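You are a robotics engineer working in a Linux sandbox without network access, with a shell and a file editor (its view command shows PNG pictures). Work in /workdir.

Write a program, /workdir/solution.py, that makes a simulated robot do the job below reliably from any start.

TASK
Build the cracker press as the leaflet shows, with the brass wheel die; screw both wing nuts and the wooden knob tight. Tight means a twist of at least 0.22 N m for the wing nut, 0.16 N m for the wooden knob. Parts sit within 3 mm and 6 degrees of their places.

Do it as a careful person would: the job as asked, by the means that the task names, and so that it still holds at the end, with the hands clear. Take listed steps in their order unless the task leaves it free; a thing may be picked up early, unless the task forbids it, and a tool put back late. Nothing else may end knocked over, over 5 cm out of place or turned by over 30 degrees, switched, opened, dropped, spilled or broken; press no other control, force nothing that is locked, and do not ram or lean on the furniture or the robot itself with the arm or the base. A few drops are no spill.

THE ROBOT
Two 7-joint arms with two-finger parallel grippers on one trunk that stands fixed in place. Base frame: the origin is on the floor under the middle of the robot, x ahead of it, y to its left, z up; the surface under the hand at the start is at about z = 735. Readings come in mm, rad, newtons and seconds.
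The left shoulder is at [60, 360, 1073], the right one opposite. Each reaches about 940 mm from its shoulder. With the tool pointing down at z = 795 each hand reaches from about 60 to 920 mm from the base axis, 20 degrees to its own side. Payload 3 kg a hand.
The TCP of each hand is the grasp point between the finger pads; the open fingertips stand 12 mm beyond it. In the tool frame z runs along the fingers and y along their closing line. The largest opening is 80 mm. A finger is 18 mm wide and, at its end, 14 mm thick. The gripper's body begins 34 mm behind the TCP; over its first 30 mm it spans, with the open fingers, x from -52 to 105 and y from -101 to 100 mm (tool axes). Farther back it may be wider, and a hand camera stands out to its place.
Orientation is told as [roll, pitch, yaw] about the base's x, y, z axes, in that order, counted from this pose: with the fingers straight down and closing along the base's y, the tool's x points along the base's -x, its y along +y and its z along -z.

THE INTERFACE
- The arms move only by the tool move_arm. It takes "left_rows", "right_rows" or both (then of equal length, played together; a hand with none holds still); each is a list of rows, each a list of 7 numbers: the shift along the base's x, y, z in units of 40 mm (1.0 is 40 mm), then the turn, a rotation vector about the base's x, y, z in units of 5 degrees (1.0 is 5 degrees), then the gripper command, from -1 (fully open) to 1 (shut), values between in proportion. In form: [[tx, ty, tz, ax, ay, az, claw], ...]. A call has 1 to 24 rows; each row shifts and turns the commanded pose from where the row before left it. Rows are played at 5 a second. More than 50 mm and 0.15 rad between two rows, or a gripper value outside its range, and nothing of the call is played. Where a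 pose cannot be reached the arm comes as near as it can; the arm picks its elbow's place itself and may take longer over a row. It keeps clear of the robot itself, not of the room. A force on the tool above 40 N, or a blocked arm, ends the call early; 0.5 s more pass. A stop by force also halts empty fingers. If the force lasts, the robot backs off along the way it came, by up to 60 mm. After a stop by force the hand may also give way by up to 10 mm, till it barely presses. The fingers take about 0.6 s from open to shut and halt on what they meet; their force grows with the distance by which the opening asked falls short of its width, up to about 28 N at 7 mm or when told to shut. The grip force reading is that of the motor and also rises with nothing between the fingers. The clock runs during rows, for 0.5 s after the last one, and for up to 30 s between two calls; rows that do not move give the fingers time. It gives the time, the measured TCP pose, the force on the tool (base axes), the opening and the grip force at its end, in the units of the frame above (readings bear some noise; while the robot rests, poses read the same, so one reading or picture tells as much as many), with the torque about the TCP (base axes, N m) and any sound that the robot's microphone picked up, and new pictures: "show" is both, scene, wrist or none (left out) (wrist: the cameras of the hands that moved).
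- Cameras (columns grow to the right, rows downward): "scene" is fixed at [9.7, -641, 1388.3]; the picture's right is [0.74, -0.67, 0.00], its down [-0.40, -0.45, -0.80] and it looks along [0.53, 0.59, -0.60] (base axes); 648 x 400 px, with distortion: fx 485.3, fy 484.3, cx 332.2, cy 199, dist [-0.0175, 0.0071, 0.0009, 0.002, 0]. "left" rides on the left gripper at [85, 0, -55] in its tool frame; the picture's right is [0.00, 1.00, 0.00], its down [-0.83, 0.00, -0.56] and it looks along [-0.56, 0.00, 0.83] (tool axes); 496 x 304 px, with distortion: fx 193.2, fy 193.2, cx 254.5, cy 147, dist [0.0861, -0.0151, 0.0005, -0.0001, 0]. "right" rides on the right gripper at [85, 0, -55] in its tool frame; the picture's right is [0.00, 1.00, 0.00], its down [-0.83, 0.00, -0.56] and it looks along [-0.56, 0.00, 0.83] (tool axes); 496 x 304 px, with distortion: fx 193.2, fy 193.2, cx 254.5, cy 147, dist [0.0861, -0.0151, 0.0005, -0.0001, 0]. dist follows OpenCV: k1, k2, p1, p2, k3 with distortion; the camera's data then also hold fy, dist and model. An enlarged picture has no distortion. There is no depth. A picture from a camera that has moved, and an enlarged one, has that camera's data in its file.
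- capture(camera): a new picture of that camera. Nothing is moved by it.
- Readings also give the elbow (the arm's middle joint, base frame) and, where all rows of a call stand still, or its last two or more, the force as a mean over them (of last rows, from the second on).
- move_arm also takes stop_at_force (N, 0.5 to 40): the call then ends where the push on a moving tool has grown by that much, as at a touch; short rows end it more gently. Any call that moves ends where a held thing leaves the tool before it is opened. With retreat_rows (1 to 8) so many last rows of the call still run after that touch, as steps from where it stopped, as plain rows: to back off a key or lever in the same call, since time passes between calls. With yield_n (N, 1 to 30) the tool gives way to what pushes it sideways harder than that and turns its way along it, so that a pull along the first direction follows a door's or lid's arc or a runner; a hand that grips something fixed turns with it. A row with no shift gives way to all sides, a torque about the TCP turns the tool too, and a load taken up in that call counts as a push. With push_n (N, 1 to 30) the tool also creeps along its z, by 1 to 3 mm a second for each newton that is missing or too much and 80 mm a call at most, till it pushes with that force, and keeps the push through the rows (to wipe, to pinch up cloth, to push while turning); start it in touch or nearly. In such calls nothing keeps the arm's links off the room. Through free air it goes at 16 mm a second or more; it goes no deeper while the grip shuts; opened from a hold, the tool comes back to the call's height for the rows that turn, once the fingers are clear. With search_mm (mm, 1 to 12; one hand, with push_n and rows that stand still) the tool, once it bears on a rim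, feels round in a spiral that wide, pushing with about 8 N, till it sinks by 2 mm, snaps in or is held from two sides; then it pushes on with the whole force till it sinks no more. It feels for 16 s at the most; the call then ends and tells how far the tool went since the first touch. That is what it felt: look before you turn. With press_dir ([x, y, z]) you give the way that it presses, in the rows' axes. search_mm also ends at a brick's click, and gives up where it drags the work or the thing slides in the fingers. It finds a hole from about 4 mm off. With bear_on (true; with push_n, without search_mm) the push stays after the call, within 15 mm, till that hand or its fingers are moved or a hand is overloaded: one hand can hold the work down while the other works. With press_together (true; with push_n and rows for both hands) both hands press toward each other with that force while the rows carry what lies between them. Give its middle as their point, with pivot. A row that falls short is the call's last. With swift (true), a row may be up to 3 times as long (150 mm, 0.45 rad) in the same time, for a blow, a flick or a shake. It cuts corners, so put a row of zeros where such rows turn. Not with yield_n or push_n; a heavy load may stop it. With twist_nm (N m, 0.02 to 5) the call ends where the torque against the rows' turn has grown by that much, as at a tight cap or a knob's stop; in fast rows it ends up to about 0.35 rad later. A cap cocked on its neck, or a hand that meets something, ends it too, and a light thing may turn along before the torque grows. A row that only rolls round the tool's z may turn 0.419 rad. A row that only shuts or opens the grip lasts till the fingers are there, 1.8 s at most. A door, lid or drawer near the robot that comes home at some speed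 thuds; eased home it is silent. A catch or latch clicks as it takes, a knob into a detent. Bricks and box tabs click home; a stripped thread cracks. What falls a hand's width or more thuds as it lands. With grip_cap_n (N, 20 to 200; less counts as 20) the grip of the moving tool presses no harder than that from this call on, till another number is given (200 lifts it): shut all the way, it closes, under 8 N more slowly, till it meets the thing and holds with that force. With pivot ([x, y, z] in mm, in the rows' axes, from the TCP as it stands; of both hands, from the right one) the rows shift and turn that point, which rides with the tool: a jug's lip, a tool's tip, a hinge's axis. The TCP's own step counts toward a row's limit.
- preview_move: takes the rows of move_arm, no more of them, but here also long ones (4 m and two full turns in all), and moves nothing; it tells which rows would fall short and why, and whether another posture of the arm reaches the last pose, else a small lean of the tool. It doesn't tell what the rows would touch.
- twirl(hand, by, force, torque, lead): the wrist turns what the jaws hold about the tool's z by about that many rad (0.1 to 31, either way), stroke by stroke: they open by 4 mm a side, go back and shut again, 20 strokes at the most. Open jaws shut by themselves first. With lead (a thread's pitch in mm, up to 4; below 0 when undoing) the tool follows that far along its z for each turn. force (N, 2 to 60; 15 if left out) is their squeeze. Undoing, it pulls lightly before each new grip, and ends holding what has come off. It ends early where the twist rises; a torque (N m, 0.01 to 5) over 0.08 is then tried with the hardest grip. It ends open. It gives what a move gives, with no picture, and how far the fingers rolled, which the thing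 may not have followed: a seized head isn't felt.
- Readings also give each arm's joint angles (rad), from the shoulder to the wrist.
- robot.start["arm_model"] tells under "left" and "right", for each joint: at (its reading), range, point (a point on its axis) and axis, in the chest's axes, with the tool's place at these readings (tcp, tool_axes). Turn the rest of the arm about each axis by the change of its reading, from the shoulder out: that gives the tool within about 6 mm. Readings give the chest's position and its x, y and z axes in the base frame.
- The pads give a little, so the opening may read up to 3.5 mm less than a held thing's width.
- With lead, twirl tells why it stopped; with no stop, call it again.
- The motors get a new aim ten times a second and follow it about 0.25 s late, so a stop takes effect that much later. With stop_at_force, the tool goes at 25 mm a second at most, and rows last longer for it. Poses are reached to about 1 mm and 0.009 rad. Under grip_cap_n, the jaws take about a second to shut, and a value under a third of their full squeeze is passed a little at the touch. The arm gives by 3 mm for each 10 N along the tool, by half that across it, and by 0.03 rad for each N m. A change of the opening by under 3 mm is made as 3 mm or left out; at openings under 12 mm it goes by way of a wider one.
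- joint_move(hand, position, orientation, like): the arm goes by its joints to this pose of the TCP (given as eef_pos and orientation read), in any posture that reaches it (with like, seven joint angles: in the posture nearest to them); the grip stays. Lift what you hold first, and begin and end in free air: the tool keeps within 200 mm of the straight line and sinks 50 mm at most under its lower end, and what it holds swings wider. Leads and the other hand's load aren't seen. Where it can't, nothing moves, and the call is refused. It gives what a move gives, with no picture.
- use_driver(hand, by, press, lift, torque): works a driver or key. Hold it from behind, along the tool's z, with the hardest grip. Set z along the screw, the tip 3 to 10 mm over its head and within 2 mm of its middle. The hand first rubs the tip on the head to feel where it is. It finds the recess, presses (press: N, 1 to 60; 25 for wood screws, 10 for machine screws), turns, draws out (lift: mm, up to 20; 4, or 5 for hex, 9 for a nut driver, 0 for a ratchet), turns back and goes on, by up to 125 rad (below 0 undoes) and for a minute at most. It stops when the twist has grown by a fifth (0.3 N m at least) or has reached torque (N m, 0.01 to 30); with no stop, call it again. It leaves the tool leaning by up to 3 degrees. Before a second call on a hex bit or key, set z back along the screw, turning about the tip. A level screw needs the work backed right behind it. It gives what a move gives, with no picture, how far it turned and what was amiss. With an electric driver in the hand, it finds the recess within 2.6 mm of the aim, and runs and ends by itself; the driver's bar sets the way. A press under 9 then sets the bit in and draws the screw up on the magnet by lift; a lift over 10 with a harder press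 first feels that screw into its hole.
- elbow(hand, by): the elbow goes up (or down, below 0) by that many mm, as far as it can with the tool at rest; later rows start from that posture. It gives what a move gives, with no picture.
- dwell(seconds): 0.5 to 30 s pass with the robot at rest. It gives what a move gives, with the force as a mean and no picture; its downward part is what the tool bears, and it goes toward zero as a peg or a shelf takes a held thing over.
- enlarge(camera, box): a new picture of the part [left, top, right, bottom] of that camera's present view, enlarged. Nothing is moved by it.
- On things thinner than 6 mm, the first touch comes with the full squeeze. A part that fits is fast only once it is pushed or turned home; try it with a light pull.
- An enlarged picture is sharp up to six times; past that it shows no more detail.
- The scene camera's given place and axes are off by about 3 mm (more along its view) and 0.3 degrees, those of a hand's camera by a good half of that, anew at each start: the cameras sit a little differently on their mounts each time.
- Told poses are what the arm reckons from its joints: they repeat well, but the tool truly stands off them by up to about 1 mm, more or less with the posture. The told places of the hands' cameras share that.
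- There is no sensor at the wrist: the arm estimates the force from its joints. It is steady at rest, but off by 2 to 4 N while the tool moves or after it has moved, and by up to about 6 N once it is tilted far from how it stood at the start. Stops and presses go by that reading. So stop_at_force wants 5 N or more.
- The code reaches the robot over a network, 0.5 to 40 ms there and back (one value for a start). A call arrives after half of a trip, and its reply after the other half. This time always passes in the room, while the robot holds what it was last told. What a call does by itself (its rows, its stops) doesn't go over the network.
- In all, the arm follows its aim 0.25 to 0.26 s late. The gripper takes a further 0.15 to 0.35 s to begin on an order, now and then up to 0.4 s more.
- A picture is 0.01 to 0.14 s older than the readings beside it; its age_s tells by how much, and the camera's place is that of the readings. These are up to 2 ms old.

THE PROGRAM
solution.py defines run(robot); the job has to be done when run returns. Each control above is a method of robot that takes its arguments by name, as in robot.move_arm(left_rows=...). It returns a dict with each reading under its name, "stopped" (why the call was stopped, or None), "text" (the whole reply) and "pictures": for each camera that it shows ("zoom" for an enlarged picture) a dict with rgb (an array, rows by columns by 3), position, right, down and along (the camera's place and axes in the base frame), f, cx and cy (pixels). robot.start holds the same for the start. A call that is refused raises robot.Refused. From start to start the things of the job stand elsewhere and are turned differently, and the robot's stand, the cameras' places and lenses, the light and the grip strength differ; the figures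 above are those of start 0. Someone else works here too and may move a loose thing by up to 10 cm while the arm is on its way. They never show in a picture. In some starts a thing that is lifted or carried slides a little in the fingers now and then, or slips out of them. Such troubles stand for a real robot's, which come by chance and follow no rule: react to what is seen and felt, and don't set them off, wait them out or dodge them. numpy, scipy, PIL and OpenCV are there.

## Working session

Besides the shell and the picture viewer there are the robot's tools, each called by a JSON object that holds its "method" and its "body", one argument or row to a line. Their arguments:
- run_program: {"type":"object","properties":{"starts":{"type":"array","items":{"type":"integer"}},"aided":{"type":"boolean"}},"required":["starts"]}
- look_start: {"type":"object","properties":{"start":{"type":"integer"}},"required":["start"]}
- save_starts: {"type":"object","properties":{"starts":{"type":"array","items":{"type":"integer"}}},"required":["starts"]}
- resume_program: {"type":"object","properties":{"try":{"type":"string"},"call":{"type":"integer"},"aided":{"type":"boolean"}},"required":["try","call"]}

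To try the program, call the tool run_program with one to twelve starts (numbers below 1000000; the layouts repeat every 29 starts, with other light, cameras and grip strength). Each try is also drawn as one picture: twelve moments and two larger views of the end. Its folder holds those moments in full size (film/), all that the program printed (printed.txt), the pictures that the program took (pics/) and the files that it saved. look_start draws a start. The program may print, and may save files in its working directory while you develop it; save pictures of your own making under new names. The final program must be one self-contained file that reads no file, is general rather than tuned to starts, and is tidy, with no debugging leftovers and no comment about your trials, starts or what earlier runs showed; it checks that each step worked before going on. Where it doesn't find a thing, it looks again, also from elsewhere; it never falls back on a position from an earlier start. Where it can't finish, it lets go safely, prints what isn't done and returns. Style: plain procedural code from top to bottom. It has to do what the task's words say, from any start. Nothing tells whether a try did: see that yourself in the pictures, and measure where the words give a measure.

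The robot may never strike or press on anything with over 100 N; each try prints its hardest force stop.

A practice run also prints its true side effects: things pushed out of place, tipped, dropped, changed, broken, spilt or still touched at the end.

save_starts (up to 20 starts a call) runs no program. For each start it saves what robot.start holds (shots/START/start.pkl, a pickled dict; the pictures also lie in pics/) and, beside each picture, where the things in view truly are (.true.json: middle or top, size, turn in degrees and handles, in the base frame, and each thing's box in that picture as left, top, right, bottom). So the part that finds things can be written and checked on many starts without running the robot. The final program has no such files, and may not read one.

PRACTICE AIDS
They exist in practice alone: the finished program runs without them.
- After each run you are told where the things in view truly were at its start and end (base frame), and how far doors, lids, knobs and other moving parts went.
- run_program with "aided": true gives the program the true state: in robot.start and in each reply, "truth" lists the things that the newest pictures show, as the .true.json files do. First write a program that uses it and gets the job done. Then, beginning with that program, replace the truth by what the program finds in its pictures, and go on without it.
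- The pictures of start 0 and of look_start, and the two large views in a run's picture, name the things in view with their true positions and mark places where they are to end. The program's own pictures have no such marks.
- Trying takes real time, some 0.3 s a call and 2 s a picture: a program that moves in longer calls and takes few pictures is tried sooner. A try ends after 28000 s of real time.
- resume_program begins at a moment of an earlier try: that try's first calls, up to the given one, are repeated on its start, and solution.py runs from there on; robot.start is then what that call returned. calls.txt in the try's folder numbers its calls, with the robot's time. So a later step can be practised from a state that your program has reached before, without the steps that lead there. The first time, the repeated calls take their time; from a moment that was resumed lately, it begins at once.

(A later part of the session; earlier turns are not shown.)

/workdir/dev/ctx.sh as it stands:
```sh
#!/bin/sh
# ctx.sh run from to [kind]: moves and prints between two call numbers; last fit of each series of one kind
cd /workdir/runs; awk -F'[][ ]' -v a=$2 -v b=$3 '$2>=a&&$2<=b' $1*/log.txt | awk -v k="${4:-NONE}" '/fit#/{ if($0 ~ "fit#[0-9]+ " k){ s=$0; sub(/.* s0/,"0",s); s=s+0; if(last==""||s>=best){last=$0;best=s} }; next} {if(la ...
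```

{"method": "run_program", "body": {
  "starts": [87,88,90,94],
  "aided": true
}}

```text
start 87: the program ran to its end; ended at 1099 s after 629 calls; force stops 3, the hardest at 40 N; side effects: none; picture: runs/044_start87/film.png
truly, at the start (base frame, mm): press base middle [538.0, -72.0, 830.0], turned -158.0 degrees; steel drip dish middle [539.0, 108.0, 750.0], turned -73.0 degrees; short black spacer middle [433.0, 117.0, 764.0], turned 180.0 degrees; long white spacer middle [598.0, 105.0, 786.0], turned -94.0 degrees; short black spacer middle [481.0, 228.0, 764.0], turned -152.0 degrees; long white spacer middle [658.0, 100.0, 786.0], turned -94.0 degrees; die holder middle [542.0, 229.0, 761.0], turned -94.0 degrees; red top plate middle [704.0, 224.0, 751.0], turned -83.0 degrees; brass wheel die middle [554.0, -361.0, 752.0], turned -89.0 degrees; press barrel middle [653.0, -284.0, 781.0], turned -89.0 degrees; plunger middle [622.0, -367.0, 811.0], turned -112.0 degrees; blue stop ring middle [477.0, -437.0, 748.0], turned -89.0 degrees; wing nut middle [516.0, -459.0, 749.0], turned 98.0 degrees; wing nut middle [476.0, -357.0, 751.0], turned -89.0 degrees; wooden knob middle [585.0, -447.0, 761.0], turned 83.0 degrees; steel ribbon die middle [553.0, -283.0, 752.0], turned -89.0 degrees
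truly, at the end (base frame, mm): press base middle [538.0, -72.0, 830.0], turned -158.0 degrees; steel drip dish middle [540.0, -73.0, 762.0], turned -156.0 degrees; short black spacer middle [486.0, -93.0, 776.0], turned 169.0 degrees; long white spacer middle [486.0, -94.0, 852.0], turned -112.0 degrees; short black spacer middle [590.0, -50.0, 776.0], turned 152.0 degrees; long white spacer middle [590.0, -51.0, 852.0], turned -115.0 degrees; die holder middle [539.0, -72.0, 811.0], turned -158.0 degrees; red top plate middle [538.0, -72.0, 903.0], turned -157.0 degrees; press barrel middle [538.0, -72.0, 857.0], turned -68.0 degrees; plunger middle [538.0, -72.0, 887.0], turned -68.0 degrees; blue stop ring middle [539.0, -72.0, 916.0], turned -42.0 degrees; wing nut middle [590.0, -51.0, 920.0], turned -51.0 degrees; wing nut middle [487.0, -93.0, 920.0], turned -50.0 degrees; wooden knob middle [538.0, -72.0, 966.0], turned -137.0 degrees; press fittings tray middle [574.0, -360.0, 741.0], turned -89.0 degrees; steel ribbon die middle [553.0, -283.0, 752.0], turned -89.0 degrees
DRAG 10 [-103.9  -60. ] (538.3 -71.1 735.1 h21.7 t0.0) -> (538.3 -71.0 735.1 h22.0 t0.0) 0.5241903346411634 [([538.0, -72.0, 830.0], -158.0)]
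DRAG 16 [-103.9  -60. ] (538.3 -71.0 735.1 h22.0 t0.0) -> (538.4 -70.9 735.1 h22.2 t0.0) 0.5844834236360995 [([538.0, -72.0, 830.0], -158.0)]
DRAG 24 [-103.9  -60. ] (538.4 -70.9 735.1 h22.2 t0.0) -> (538.5 -70.9 735.1 h22.3 t0.0) 0.5822392716627153 [([538.0, -72.0, 830.0], -158.0)]

start 88: the program ran to its end; ended at 1125 s after 626 calls; force stops 0; side effects: none; picture: runs/044_start88/film.png
truly, at the start (base frame, mm): press base middle [517.0, -72.0, 830.0], turned 35.0 degrees; steel drip dish middle [470.0, 115.0, 750.0], turned -90.0 degrees; short black spacer middle [395.0, 271.0, 758.0], turned -25.0 degrees; long white spacer middle [600.0, 105.0, 786.0], turned -90.0 degrees; short black spacer middle [444.0, 229.0, 764.0], turned 96.0 degrees; long white spacer middle [660.0, 105.0, 786.0], turned -90.0 degrees; die holder middle [535.0, 225.0, 761.0], turned -90.0 degrees; red top plate middle [711.0, 218.0, 749.0], turned 28.0 degrees; brass wheel die middle [531.0, -372.0, 752.0], turned -98.0 degrees; press barrel middle [617.0, -294.0, 781.0], turned 16.0 degrees; plunger middle [428.0, -430.0, 811.0], turned -70.0 degrees; blue stop ring middle [588.0, -453.0, 748.0], turned 43.0 degrees; wing nut middle [428.0, -203.0, 743.0], turned -50.0 degrees; wing nut middle [469.0, -344.0, 749.0], turned 161.0 degrees; wooden knob middle [518.0, -468.0, 761.0], turned -113.0 degrees; steel ribbon die middle [542.0, -294.0, 752.0], turned -98.0 degrees
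truly, at the end (base frame, mm): press base middle [516.0, -72.0, 830.0], turned 36.0 degrees; steel drip dish middle [516.0, -73.0, 762.0], turned -74.0 degrees; short black spacer middle [471.0, -106.0, 776.0], turned -55.0 degrees; long white spacer middle [471.0, -105.0, 852.0], turned -123.0 degrees; short black spacer middle [562.0, -39.0, 776.0], turned 75.0 degrees; long white spacer middle [562.0, -39.0, 852.0], turned -98.0 degrees; die holder middle [517.0, -73.0, 811.0], turned -144.0 degrees; red top plate middle [517.0, -73.0, 903.0], turned -144.0 degrees; press barrel middle [517.0, -73.0, 857.0], turned 42.0 degrees; plunger middle [517.0, -73.0, 887.0], turned -53.0 degrees; blue stop ring middle [517.0, -73.0, 916.0], turned 85.0 degrees; wing nut middle [561.0, -39.0, 920.0], turned -50.0 degrees; wing nut middle [471.0, -106.0, 920.0], turned -57.0 degrees; wooden knob middle [517.0, -73.0, 965.0], turned 25.0 degrees; yellow t-shirt middle [599.0, 636.0, 770.0], its own corners (two of the hem, then the upper outer ends) [[624.0, 576.0, 736.0], [576.0, 627.0, 736.0], [610.0, 742.0, 736.0], [638.0, 660.0, 736.0]], the middle of its top edge [621.0, 652.0, 812.0], 17% lying open; press fittings tray middle [551.0, -374.0, 741.0], turned -98.0 degrees
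DRAG 10 [-100.    0.] (516.3 -71.5 735.1 h36.3 t0.0) -> (517.3 -71.4 735.1 h36.2 t0.0) 0.8408286535226895 [([516.0, -72.0, 830.0], 36.0)]
DRAG 16 [-100.    0.] (517.3 -71.4 735.1 h36.2 t0.0) -> (421.7 -69.7 735.1 h33.9 t0.0) the left hand was stopped: the pose is out of its reach [([516.0, -72.0, 830.0], 36.0)]

start 90: the program ran to its end; ended at 3926 s after 1537 calls; force stops 2, the hardest at 40 N; side effects: none; picture: runs/044_start90/film.png
truly, at the start (base frame, mm): press base middle [663.0, -17.0, 830.0], turned 3.0 degrees; steel drip dish middle [573.0, 211.0, 750.0], turned -89.0 degrees; short black spacer middle [730.0, 391.0, 764.0], turned 179.0 degrees; long white spacer middle [703.0, 203.0, 786.0], turned -89.0 degrees; short black spacer middle [701.0, 321.0, 764.0], turned 145.0 degrees; long white spacer middle [763.0, 204.0, 786.0], turned -89.0 degrees; die holder middle [636.0, 322.0, 761.0], turned -89.0 degrees; red top plate middle [786.0, 323.0, 750.0], turned 90.0 degrees; brass wheel die middle [625.0, -270.0, 752.0], turned -81.0 degrees; press barrel middle [688.0, -208.0, 781.0], turned -5.0 degrees; plunger middle [721.0, -288.0, 811.0], turned -103.0 degrees; blue stop ring middle [560.0, -356.0, 748.0], turned -81.0 degrees; wing nut middle [506.0, -178.0, 749.0], turned -109.0 degrees; wing nut middle [534.0, -250.0, 749.0], turned 78.0 degrees; wooden knob middle [685.0, -368.0, 761.0], turned 102.0 degrees; steel ribbon die middle [613.0, -193.0, 752.0], turned -81.0 degrees
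truly, at the end (base frame, mm): press base middle [662.0, -17.0, 830.0], turned 3.0 degrees; steel drip dish middle [662.0, -17.0, 762.0], turned 14.0 degrees; short black spacer middle [718.0, -14.0, 776.0], turned 152.0 degrees; long white spacer middle [607.0, -20.0, 852.0], turned -72.0 degrees; short black spacer middle [606.0, -20.0, 776.0], turned 110.0 degrees; long white spacer middle [718.0, -14.0, 852.0], turned -66.0 degrees; die holder middle [663.0, -18.0, 811.0], turned -177.0 degrees; red top plate middle [662.0, -18.0, 903.0], turned -177.0 degrees; press barrel middle [662.0, -18.0, 857.0], turned -17.0 degrees; plunger middle [662.0, -18.0, 887.0], turned -86.0 degrees; blue stop ring middle [560.0, -355.0, 748.0], turned -81.0 degrees; wing nut middle [689.0, -168.0, 751.0], turned -104.0 degrees; wing nut middle [607.0, -20.0, 920.0], turned -59.0 degrees; wooden knob middle [686.0, -368.0, 761.0], turned 102.0 degrees; press parts tray middle [656.0, 287.0, 747.0], turned -89.0 degrees; press fittings tray middle [645.0, -266.0, 741.0], turned -81.0 degrees
DRAG 16 [-130.    0.] (662.8 -16.8 735.1 h3.1 t0.0) -> (661.6 -17.4 735.1 h2.7 t0.0) 0.7072454983315785 [([662.0, -17.0, 830.0], 3.0)]
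DRAG 24 [-130.    0.] (661.6 -17.4 735.1 h2.7 t0.0) -> (661.5 -17.1 732.2 h2.7 t0.0) 0.5624935324554806 [([662.0, -17.0, 830.0], 3.0)]
nut: the nut slipped out of the fingers
nut: the base is not to be seen
nut: the nut cannot be taken
nut: the nut cannot be taken
nut: the nut cannot be taken
nut: the nut cannot be taken
nut: the nut cannot be taken
nut: the nut cannot be taken
nut: the nut cannot be taken
nut: the nut cannot be taken
nut: the nut cannot be taken
nut: the nut cannot be taken
NOT DONE 11

start 94: the program ran to its end; ended at 1310 s after 706 calls; force stops 2, the hardest at 40 N; side effects: none; picture: runs/044_start94/film.png
truly, at the start (base frame, mm): press base middle [678.0, -113.0, 830.0], turned 59.0 degrees; steel drip dish middle [570.0, 115.0, 750.0], turned -90.0 degrees; short black spacer middle [501.0, 187.0, 758.0], turned 34.0 degrees; long white spacer middle [700.0, 105.0, 786.0], turned -90.0 degrees; short black spacer middle [637.0, 134.0, 764.0], turned 65.0 degrees; long white spacer middle [760.0, 105.0, 786.0], turned -90.0 degrees; die holder middle [654.0, 233.0, 759.0], turned -47.0 degrees; red top plate middle [842.0, 193.0, 747.0], turned -13.0 degrees; brass wheel die middle [586.0, -387.0, 752.0], turned -102.0 degrees; press barrel middle [651.0, -474.0, 781.0], turned -156.0 degrees; plunger middle [728.0, -340.0, 811.0], turned 126.0 degrees; blue stop ring middle [523.0, -451.0, 748.0], turned -176.0 degrees; wing nut middle [500.0, -308.0, 749.0], turned -85.0 degrees; wing nut middle [514.0, -392.0, 749.0], turned -79.0 degrees; wooden knob middle [579.0, -465.0, 761.0], turned -102.0 degrees; steel ribbon die middle [603.0, -310.0, 752.0], turned -102.0 degrees
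truly, at the end (base frame, mm): press base middle [679.0, -109.0, 830.0], turned 62.0 degrees; steel drip dish middle [679.0, -109.0, 762.0], turned -53.0 degrees; short black spacer middle [653.0, -159.0, 776.0], turned 1.0 degrees; long white spacer middle [706.0, -60.0, 852.0], turned -104.0 degrees; long white spacer middle [653.0, -158.0, 852.0], turned -164.0 degrees; die holder middle [680.0, -109.0, 811.0], turned -118.0 degrees; red top plate middle [680.0, -109.0, 903.0], turned -118.0 degrees; press barrel middle [680.0, -109.0, 857.0], turned -95.0 degrees; plunger middle [680.0, -109.0, 887.0], turned 151.0 degrees; blue stop ring middle [680.0, -110.0, 916.0], turned -133.0 degrees; wing nut middle [706.0, -60.0, 920.0], turned 118.0 degrees; wing nut middle [653.0, -158.0, 920.0], turned -65.0 degrees; wooden knob middle [680.0, -109.0, 965.0], turned 19.0 degrees; press fittings tray middle [606.0, -391.0, 741.0], turned -102.0 degrees; steel ribbon die middle [603.0, -310.0, 752.0], turned -102.0 degrees
DRAG 16 [-130.    0.] (679.5 -108.6 735.0 h62.2 t0.0) -> (680.4 -108.7 735.0 h62.4 t0.0) 0.675985333754263 [([679.0, -109.0, 830.0], 62.0)]
DRAG 24 [-130.    0.] (680.4 -108.7 735.0 h62.4 t0.0) -> (678.6 -109.0 735.0 h61.8 t0.0) 0.667408838750549 [([679.0, -109.0, 830.0], 62.0)]
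nut: the nut slipped out of the fingers
nut: the nut slipped out of the fingers
```

```bash
cd /workdir; grep -n "PRINT\|checkpoint" runs/044_start90/log.txt | cut -c1-140; grep "push_n': \(10\|16\|24\)" runs/044_start*/log.txt | cut -c1-260 | head -12
```

```text
34:[20 21s] ==== checkpoint stock real 103
35:[20 21s] ==== checkpoint base real 103
93:[43 85s] ==== checkpoint 0 real 176
151:[67 124s] ==== checkpoint 1 real 235
195:[89 154s] ==== checkpoint 2 real 303
245:[112 188s] ==== checkpoint 3 real 398
330:[135 225s] ==== checkpoint 4 real 488
394:[157 254s] ==== checkpoint 5 real 566
437:[180 285s] ==== checkpoint 6 real 643
485:[204 322s] ==== checkpoint 7 real 726
530:[227 352s] ==== checkpoint 8 real 798
578:[251 385s] ==== checkpoint 9 real 890
852:[353 577s] ==== checkpoint 10 real 1370
892:[370 628s] PRINT DRAG 16 [-130.    0.] (662.8 -16.8 735.1 h3.1 t0.0) -> (661.6 -17.4 735.1 h2.7 t0.0) 0.7072454983315785 [([662.0, -17.0
930:[387 682s] PRINT DRAG 24 [-130.    0.] (661.6 -17.4 735.1 h2.7 t0.0) -> (661.5 -17.1 732.2 h2.7 t0.0) 0.5624935324554806 [([662.0, -17.0
1013:[399 710s] PRINT nut: the nut slipped out of the fingers
1275:[443 807s] PRINT nut: the base is not to be seen
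1786:[538 1089s] PRINT nut: the nut cannot be taken
2346:[642 1387s] PRINT nut: the nut cannot be taken
2892:[744 1677s] PRINT nut: the nut cannot be taken
3444:[848 1978s] PRINT nut: the nut cannot be taken
3997:[954 2283s] PRINT nut: the nut cannot be taken
4530:[1064 2603s] PRINT nut: the nut cannot be taken
5107:[1182 2926s] PRINT nut: the nut cannot be taken
5680:[1300 3265s] PRINT nut: the nut cannot be taken
6248:[1418 3597s] PRINT nut: the nut cannot be taken
6801:[1534 3916s] PRINT nut: the nut cannot be taken
6802:[1534 3916s] PRINT NOT DONE 11
6803:[1534 3916s] ==== checkpoint fail real 7706
runs/044_start87/log.txt:[88 162s]    mv l 24 (426.6 -156.7 749.1 y22.0 t15.4) w0.0 F [ 5.8  6.4 10.7] Mz-0.12 q7 104 q56,43,0 {'push_n': 10, 'press_dir': [0, 0, -1]}  
runs/044_start87/log.txt:[89 165s]    mv l 15 (383.8 -180.0 749.1 y21.4 t14.8) w9.8 F [0.8 1.4 1.3] Mz-0.17 q7 107 q59,43,0 {'push_n': 10, 'press_dir': [0, 0, -1]} STOP the force on the tool passed its limit at 40 N (the readings are from  
runs/044_start87/log.txt:[106 212s]    mv l 24 (472.3 -132.6 766.2 y21.9 t14.9) w0.0 F [-0.2  1.5  4.1] Mz0.01 q7 113 q24,48,29 {'push_n': 16, 'press_dir': [0, 0, -1]} STOP the force on the tool passed its limit at 40 N (the readings are from  
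runs/044_start87/log.txt:[123 254s]    mv l 24 (473.5 -131.7 767.0 y22.4 t15.4) w0.0 F [-0.8 -0.8  0.6] Mz0.00 q7 114 q24,48,30 {'push_n': 24, 'press_dir': [0, 0, -1]} STOP the force on the tool passed its limit at 40 N (the readings are from  
runs/044_start88/log.txt:[262 448s]    mv l 24 (382.2 -65.3 750.0 y-53.3 t30.3) w0.0 F [9.6 0.8 9.6] Mz0.05 q7 -3 q51,39,2 {'push_n': 10, 'press_dir': [0, 0, -1]}  
runs/044_start88/log.txt:[263 451s]    mv l 10 (339.3 -65.8 749.9 y-53.8 t30.0) w0.0 F [7.1 1.9 9.5] Mz0.16 q7 -3 q56,37,2 {'push_n': 10, 'press_dir': [0, 0, -1]}  
runs/044_start88/log.txt:[280 502s]    mv l 24 (385.3 -65.1 750.0 y-53.4 t30.7) w0.0 F [12.4  2.  13.3] Mz0.16 q7 -9 q47,39,6 {'push_n': 16, 'press_dir': [0, 0, -1]}  
runs/044_start88/log.txt:[281 504s]    mv l 10 (341.3 -65.9 749.9 y-53.9 t30.4) w0.0 F [20.1  2.2 17.4] Mz0.01 q7 -8 q52,38,6 {'push_n': 16, 'press_dir': [0, 0, -1]}  
runs/044_start90/log.txt:[360 608s]    mv l 24 (601.3 30.6 767.4 y-86.9 t29.9) w2.0 F [ 0.  -1.3  2. ] Mz0.07 q7 -105 q10,42,20 {'push_n': 16, 'press_dir': [0, 0, -1]} STOP the force on the tool passed its limit at 40 N (the readings are from  
runs/044_start90/log.txt:[377 662s]    mv l 24 (570.2 32.8 766.6 y-87.4 t29.9) w0.0 F [-0.8  1.1  3.6] Mz0.04 q7 -111 q8,40,24 {'push_n': 24, 'press_dir': [0, 0, -1]} STOP the force on the tool passed its limit at 40 N (the readings are from  
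runs/044_start94/log.txt:[220 376s]    mv l 24 (611.2 -139.1 767.0 y-27.9 t15.0) w9.9 F [-0.2 -0.4 -0.1] Mz-0.12 q7 39 q25,56,19 {'push_n': 16, 'press_dir': [0, 0, -1]} STOP the force on the tool passed its limit at 40 N (the readings are from  
runs/044_start94/log.txt:[237 419s]    mv l 24 (605.5 -139.5 767.7 y-27.4 t16.3) w0.0 F [-0.1 -1.5  0.4] Mz-0.17 q7 41 q26,55,17 {'push_n': 24, 'press_dir': [0, 0, -1]} STOP the force on the tool passed its limit at 40 N (the readings are from  
```

```bash
cd /workdir && n=$(grep "PRINT nut: the nut slipped" runs/044_start90/log.txt | head -1 | sed 's/\[\([0-9]*\) .*/\1/'); dev/ctx.sh 044_start90 $((n-8)) $((n+150)) "nut" 150 | grep -v "look_at_seat\|None s0" | head -120
```

```text
[391 695s] fit#619 nut [125] (514.8 -186.9 753.8 h-106.0 t90.0) moved [ 1.5  0.1 -0. ] s0.56 err [-2.3 -7.   4.8] yaw -109 tilt 90
[392 698s]    mv r 9 (509.9 -180.5 795.4 y72.6 t0.1) w25.9 q7 -41 q6,22,12   
[393 698s] fit#667 nut [126] (516.5 -179.7 749.4 h-108.7 t90.2) moved [-0.9 -0.   0.1] s0.79 err [-0.5  0.7  0.3] yaw -109 tilt 90
[394 701s]    mv r 3 (510.8 -177.6 775.6 y71.2 t0.1) w25.9 q7 -38 q8,25,11   
[395 702s]    mv r 3 (510.9 -177.2 763.3 y71.3 t0.1) w25.9 q7 -37 q9,27,9 {7.0}  
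[396 704s]    mv r 1 (511.0 -177.2 763.4 y71.3 t0.1) w11.7 q7 -37 q9,27,9   
[397 705s]    mv r 4 (510.4 -177.1 793.7 y71.3 t0.1) w11.7 q7 -39 q7,22,12 {25}  
[398 705s] fit#675 nut [127] (515.7 -180.0 779.7 h-108.5 t90.0) moved [ 4.4  0.1 -0. ] s0.80 err [ 0.7  1.3 -0.3] yaw -108 tilt 90
[398 705s] plan_put right -> (6, '(552.1 -222.6 749.2 h-120.0 t89.8)') cpu 1.7
[399 710s]    mv r 9 (547.4 -219.2 922.9 y59.9 t0.2) w0.0 q7 -42 q0,6,15  STOP the held thing left the tool; the commanded pose is now the measured o 
[399 710s] PRINT nut: the nut slipped out of the fingers
[400 711s]    mv r 1 (547.3 -219.3 922.7 y60.0 t0.2) w12.1 q7 -42 q0,6,15   
[401 712s]    mv r 6 (546.9 -219.5 962.9 y60.0 t0.2) w12.1 q7 -44 q0,1,15   
[402 717s]    mv r 19 (532.2 -189.2 1019.5 y-59.6 t15.2) w79.9 q7 65 q4,-2,10   
[404 720s]    mv r 13 (512.9 -233.6 1020.4 y15.8 t15.0) w79.9 q7 -0 q4,-1,11   
[406 723s]    mv r 12 (552.3 -263.1 1019.7 y90.7 t15.2) w79.9 q7 -66 q3,-2,11   
[407 723s] fit#687 nut [128, 129, 130] (717.4 -14.5 909.0 h162.7 t0.0) moved [0. 0. 0.] s0.00 err [110.4   5.5  -0.5] yaw -59 tilt 0
[407 723s] find nut (544.7 -227.2 749.3 h-119.7 t90.2) s0.58
[407 723s] find nut (730.1 52.9 760.2 h-145.6 t90.0) s0.06
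[407 723s] find nut (651.7 45.8 819.9 h73.9 t125.0) s0.01
[407 723s] fit#699 nut [128, 129, 130] (717.4 -14.5 921.0 h152.7 t0.0) moved [0. 0. 0.] s0.00 err [110.4   5.5  11.5] yaw -59 tilt 0
[407 723s] find_anyhow -> ('(544.7 -227.2 749.3 h-119.7 t90.2)', (0.5803742625434284)) cpu 4.9
[407 723s] plan_put right -> ((4.9), '(543.0 -92.4 736.4 h75.0 t10.0)') cpu 5.7
[407 723s] plan_shift -> ('right', '(0.0 7.4 14.5 y90.0 t60.0)', 37, True) cpu 6.5
[408 740s]    mv r 20 (533.3 -219.7 916.1 y-29.7 t30.1) w50.0 q7 105 q15,2,1   
[409 740s] fit#714 nut [131] (543.5 -226.3 751.0 h-120.9 t90.0) moved [-0.2 -1.5 -2.2] s0.53 err [-1.5  1.1  1.1] yaw -120 tilt 90
[410 743s]    mv r 9 (531.5 -219.5 796.0 y-29.7 t30.2) w50.0 q7 117 q70,36,-54   
[411 743s] fit#747 nut [132] (545.4 -227.3 749.5 h-120.7 t90.1) moved [0.1 0.5 0.3] s0.82 err [ 0.4  0.1 -0.5] yaw -120 tilt 90
[412 746s]    mv r 3 (532.0 -219.7 775.4 y-30.2 t30.2) w50.0 q7 119 q70,41,-53   
[413 748s]    mv r 4 (531.9 -219.3 756.4 y-30.6 t30.2) w50.0 q7 120 q70,46,-52 {7.0}  
[414 749s]    mv r 1 (531.8 -219.3 756.4 y-30.6 t30.2) w35.1 q7 120 q70,46,-52   
[415 751s]    mv r 4 (531.6 -219.2 785.2 y-30.6 t30.2) w35.1 q7 111 q71,39,-53 {25}  
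[416 751s] fit#762 nut [133] (544.0 -226.3 778.9 h-120.6 t89.7) moved [ 0.5  0.2 -0.7] s0.84 err [-1.1  1.   1. ] yaw -119 tilt 90
[416 751s] plan_put right -> ((4.7), '(568.0 -292.4 742.4 h-119.7 t10.0)') cpu 7.3
[417 763s]    mv r 18 (571.3 -292.7 918.7 y-11.3 t49.4) w35.1 q7 -2 q32,42,-37   
[418 766s]    mv r 12 (571.9 -293.1 787.6 y-11.3 t49.4) w35.1 q7 -5 q29,55,-33   
[419 768s]    mv r 6 (571.4 -293.0 765.8 y-11.3 t49.4) w35.1 q7 -5 q28,57,-32 {7.0}  
[420 769s]    mv r 5 (572.7 -293.3 758.4 y-11.2 t49.4) w34.9 q7 -5 q28,58,-31 {7.0}  
[421 771s]    mv r 1 (572.8 -293.4 758.5 y-11.2 t49.4) w47.2 q7 -5 q28,58,-31   
[422 772s]    mv r 6 (572.0 -292.9 796.2 y-11.2 t49.4) w47.2 q7 -4 q28,53,-32   
[423 776s]    mv r 18 (568.4 -291.7 913.0 y60.3 t0.2) w30.2 q7 -59 q42,9,-34   
[424 776s] fit#785 nut [134] (563.4 -291.0 737.6 h-120.0 t0.0) moved [ 1.1 -0.7 -3.4] s0.42 err [ 1.4  1.  -2.9] yaw -174 tilt 0
[424 776s] find nut (565.0 -301.2 749.3 h-168.6 t89.8) s0.38
[425 780s]    mv r 9 (562.6 -291.2 799.8 y59.8 t0.1) w30.2 q7 -70 q35,25,-24   
[426 780s] fit#810 nut [135] (562.3 -291.1 740.9 h-174.0 t0.0) moved [ 0.1  0.2 -0.1] s0.79 err [0.3 0.9 0.4] yaw -174 tilt 0
[427 785s]    mv r 11 (561.7 -291.5 912.2 y22.7 t0.3) w30.2 q7 -22 q49,9,-41   
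[428 785s] fit#837 nut [136] (561.7 -292.0 741.0 h-175.1 t0.0) moved [ 0.1 -0.2 -0. ] s0.72 err [-0.3 -0.   0.5] yaw -174 tilt 0
[429 788s]    mv r 9 (562.2 -291.9 800.3 y4.8 t0.2) w30.2 q7 -19 q41,26,-30   
[430 788s] fit#863 nut [137] (562.4 -291.2 741.0 h-174.3 t0.0) moved [ 0. -0. -0.] s0.81 err [0.4 0.8 0.5] yaw -174 tilt 0
[431 790s]    mv r 3 (562.3 -291.9 779.9 y5.7 t0.2) w30.2 q7 -22 q38,29,-26   
[432 791s]    mv r 5 (562.5 -291.2 758.0 y5.7 t0.2) w30.2 q7 -24 q37,33,-24 {7.0}  
[433 792s]    mv r 1 (562.4 -291.3 758.0 y5.7 t0.4) w16.0 q7 -25 q37,33,-24   
[434 794s]    mv r 4 (562.4 -291.0 787.3 y5.7 t0.3) w16.0 q7 -22 q40,28,-28 {25}  
[435 798s]    mv r 18 (718.3 20.0 994.9 y87.8 t0.1) w16.0 q7 -64 q41,46,-19   
[438 801s]    mv r 12 (684.3 -3.7 997.1 y162.8 t0.3) w16.0 q7 -136 q35,34,-8   
[439 801s] find top plate (661.5 -17.5 897.0 h3.1 t0.0) s0.55
[441 801s] fit#880 nut [140, 142] (682.8 -3.3 979.5 h-17.2 t0.1) moved [ 2.2 -0.   0.6] s0.76 err [-1.2  0.8 -1. ] yaw -17 tilt 1
[442 807s]    mv r 9 (722.1 -16.2 954.2 y162.2 t0.3) w16.0 q7 -138 q33,43,-9   
[443 807s] PRINT nut: the base is not to be seen
[443 807s] plan_put right -> (0, '(693.0 -192.4 741.0 h-120.0 t0.0)') cpu 3.2
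[444 816s]    mv r 19 (692.5 -191.8 917.8 y60.3 t0.2) w16.0 q7 -57 q39,31,-28   
[445 818s]    mv r 12 (693.2 -192.5 788.1 y60.3 t0.2) w16.0 q7 -61 q35,44,-22   
[446 820s]    mv r 6 (692.6 -192.3 766.1 y60.0 t0.2) w16.0 q7 -61 q34,47,-21 {7.0}  
[447 822s]    mv r 5 (692.9 -191.7 758.0 y60.0 t0.2) w16.0 q7 -61 q34,48,-20 {7.0}  
[448 823s]    mv r 1 (693.0 -191.7 756.9 y60.0 t0.2) w28.1 q7 -61 q34,48,-20   
[449 824s]    mv r 6 (692.9 -192.2 797.0 y60.0 t0.2) w28.1 q7 -61 q36,43,-23   
[449 824s] plan_put right -> (0, '(693.0 -192.4 741.0 h-120.0 t0.0)') cpu 1.4
[449 824s] plan_put right -> (0, '(693.0 -192.4 741.0 h-150.0 t0.0)') cpu 1.7
[449 824s] plan_put right -> (0, '(693.0 -192.4 741.0 h-105.0 t0.0)') cpu 3.8
[449 824s] plan_shift -> None cpu 7.0
[449 824s] plan_shove -> ('right', '(665.8 -193.4 756.0 y2.1 t0.0)', array([35. ,  1.3])) cpu 0.1
[450 835s]    mv r 14 (665.5 -193.8 912.5 y2.1 t0.2) w0.0 q7 -3 q51,30,-39   
[451 835s] fit#918 nut [144] (692.5 -192.3 741.0 h-119.6 t0.0) moved [-0.1  0.2  0. ] s0.70 err [-0.5 -0.3  0.5] yaw -120 tilt 0
[452 838s]    mv r 12 (665.4 -193.9 785.9 y2.1 t0.1) w0.0 q7 -9 q44,44,-30   
[453 841s]    mv r 8 (665.5 -193.6 756.5 y2.1 t0.1) w0.0 q7 -10 q43,47,-28 {7.0}  
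[454 843s]    mv r 9 (700.8 -193.1 755.9 y2.1 t0.1) w0.0 q7 -8 q40,51,-28 {15}  
[455 844s]    mv r 2 (695.6 -192.8 756.5 y2.1 t0.1) w0.0 q7 -8 q40,51,-28   
[456 846s]    mv r 9 (695.4 -193.5 845.6 y2.1 t0.1) w0.0 q7 -6 q44,41,-33   
[457 846s] fit#937 nut [145] (718.0 -190.3 741.0 h-107.9 t0.0) moved [ 0.1 -0.3 -0. ] s0.68 err [ 0.  -0.3  0.5] yaw -107 tilt 0
[457 846s] plan_put right -> (0, '(693.0 -192.4 741.0 h-120.0 t0.0)') cpu 1.6
[457 846s] plan_put right -> (0, '(693.0 -192.4 741.0 h-120.0 t0.0)') cpu 3.9
[457 846s] plan_put right -> (0, '(693.0 -192.4 741.0 h-150.0 t0.0)') cpu 1.4
[457 846s] plan_shift -> None cpu 7.0
[457 846s] plan_shove -> ('right', '(740.8 -189.4 756.0 y-177.9 t0.0)', array([-35. ,  -1.3])) cpu 0.1
[458 860s]    mv r 24 (733.6 -191.3 912.1 y153.5 t0.0) w0.0 q7 -144 q22,35,-10   
[459 861s]    mv r 5 (740.6 -190.0 912.3 y-178.1 t0.2) w0.0 q7 -169 q17,36,-4   
[460 861s] fit#952 nut [146] (719.9 -190.0 743.8 h-107.2 t0.0) moved [-0.8 -2.3  2.8] s0.70 err [ 1.9 -0.   3.3] yaw -107 tilt 0
[461 865s]    mv r 12 (740.7 -190.1 786.1 y-177.7 t0.2) w0.0 q7 -170 q17,48,-3   
[462 867s]    mv r 8 (740.2 -189.9 755.6 y-177.7 t0.2) w0.0 q7 -171 q17,52,-4 {7.0}  
[463 869s]    mv r 9 (705.1 -191.1 756.1 y-177.7 t0.2) w0.0 q7 -171 q18,47,-3 {15}  
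[464 870s]    mv r 2 (710.1 -190.2 755.6 y-177.7 t0.2) w0.0 q7 -170 q18,48,-3   
[465 873s]    mv r 9 (710.4 -191.0 844.9 y-177.7 t0.2) w0.0 q7 -170 q19,37,-4   
[466 873s] fit#970 nut [147] (689.2 -191.6 742.3 h-102.9 t0.0) moved [3.6 0.9 1.3] s0.62 err [1.2 0.4 1.8] yaw -103 tilt 0
[466 873s] plan_put right -> (0, '(693.0 -192.4 741.0 h-120.0 t0.0)') cpu 2.0
[466 873s] plan_put right -> (0, '(693.0 -192.4 741.0 h-120.0 t0.0)') cpu 4.2
[466 873s] plan_put right -> (0, '(693.0 -192.4 741.0 h-150.0 t0.0)') cpu 2.2
[466 873s] plan_shift -> None cpu 8.4
[466 873s] plan_shove -> ('right', '(665.5 -192.6 756.0 y2.1 t0.0)', array([35. ,  1.3])) cpu 0.2
[467 887s]    mv r 24 (673.1 -192.4 912.3 y30.5 t0.1) w0.0 q7 -28 q44,29,-32   
[468 889s]    mv r 5 (665.3 -193.0 912.2 y2.0 t0.3) w0.0 q7 -1 q49,30,-36   
[469 889s] fit#995 nut [148] (687.0 -192.5 741.0 h-102.2 t0.0) moved [-0.   0.2  0. ] s0.66 err [-1.  -0.5  0.5] yaw -103 tilt 0
[470 892s]    mv r 12 (665.4 -193.5 786.0 y2.1 t0.2) w0.0 q7 -7 q43,43,-28   
[471 895s]    mv r 8 (665.4 -193.2 755.5 y2.1 t0.2) w0.0 q7 -8 q41,46,-26 {7.0}  
[472 897s]    mv r 9 (699.7 -192.1 755.4 y2.1 t0.2) w0.0 q7 -8 q39,51,-27 {15}  
[473 898s]    mv r 2 (695.5 -192.4 755.7 y2.1 t0.2) w0.0 q7 -8 q40,50,-27   
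[474 900s]    mv r 9 (695.0 -192.4 845.0 y2.1 t0.2) w0.0 q7 -5 q43,40,-31   
[475 900s] fit#1011 nut [149] (717.5 -190.6 740.4 h-103.3 t0.0) moved [-2.  -2.1 -0.6] s0.66 err [ 0.5  0.4 -0.1] yaw -103 tilt 0
[475 900s] plan_put right -> (0, '(693.0 -192.4 741.0 h-120.0 t0.0)') cpu 1.8
[475 900s] plan_put right -> (0, '(693.0 -192.4 741.0 h-120.0 t0.0)') cpu 3.6
[475 900s] plan_put right -> (0, '(693.0 -192.4 741.0 h-150.0 t0.0)') cpu 2.2
[475 900s] plan_shift -> None cpu 7.7
[475 900s] plan_shove -> ('right', '(737.7 -191.4 756.0 y-177.9 t0.0)', array([-35. ,  -1.3])) cpu 0.3
[476 914s]    mv r 24 (730.8 -192.6 913.0 y153.3 t0.2) w0.0 q7 -142 q20,35,-7   
[477 916s]    mv r 5 (738.2 -192.1 912.3 y-178.0 t0.1) w0.0 q7 -170 q17,36,-4   
[478 916s] fit#1029 nut [150] (717.8 -190.5 741.0 h-102.8 t0.0) moved [ 0.2 -0.8  0. ] s0.67 err [0.8 0.5 0.5] yaw -103 tilt 0
[479 919s]    mv r 12 (737.5 -191.6 785.8 y-178.1 t0.2) w0.0 q7 -170 q16,48,-3   
[480 922s]    mv r 8 (738.0 -192.1 755.9 y-177.7 t0.3) w0.0 q7 -171 q15,51,-2 {7.0}  
[481 924s]    mv r 9 (702.2 -192.8 756.3 y-177.7 t0.2) w0.0 q7 -170 q16,46,-2 {15}  
[482 925s]    mv r 2 (707.1 -192.6 756.5 y-177.7 t0.3) w0.0 q7 -170 q16,47,-2   
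[483 927s]    mv r 9 (707.6 -192.6 845.3 y-177.7 t0.3) w0.0 q7 -170 q17,37,-2   
```

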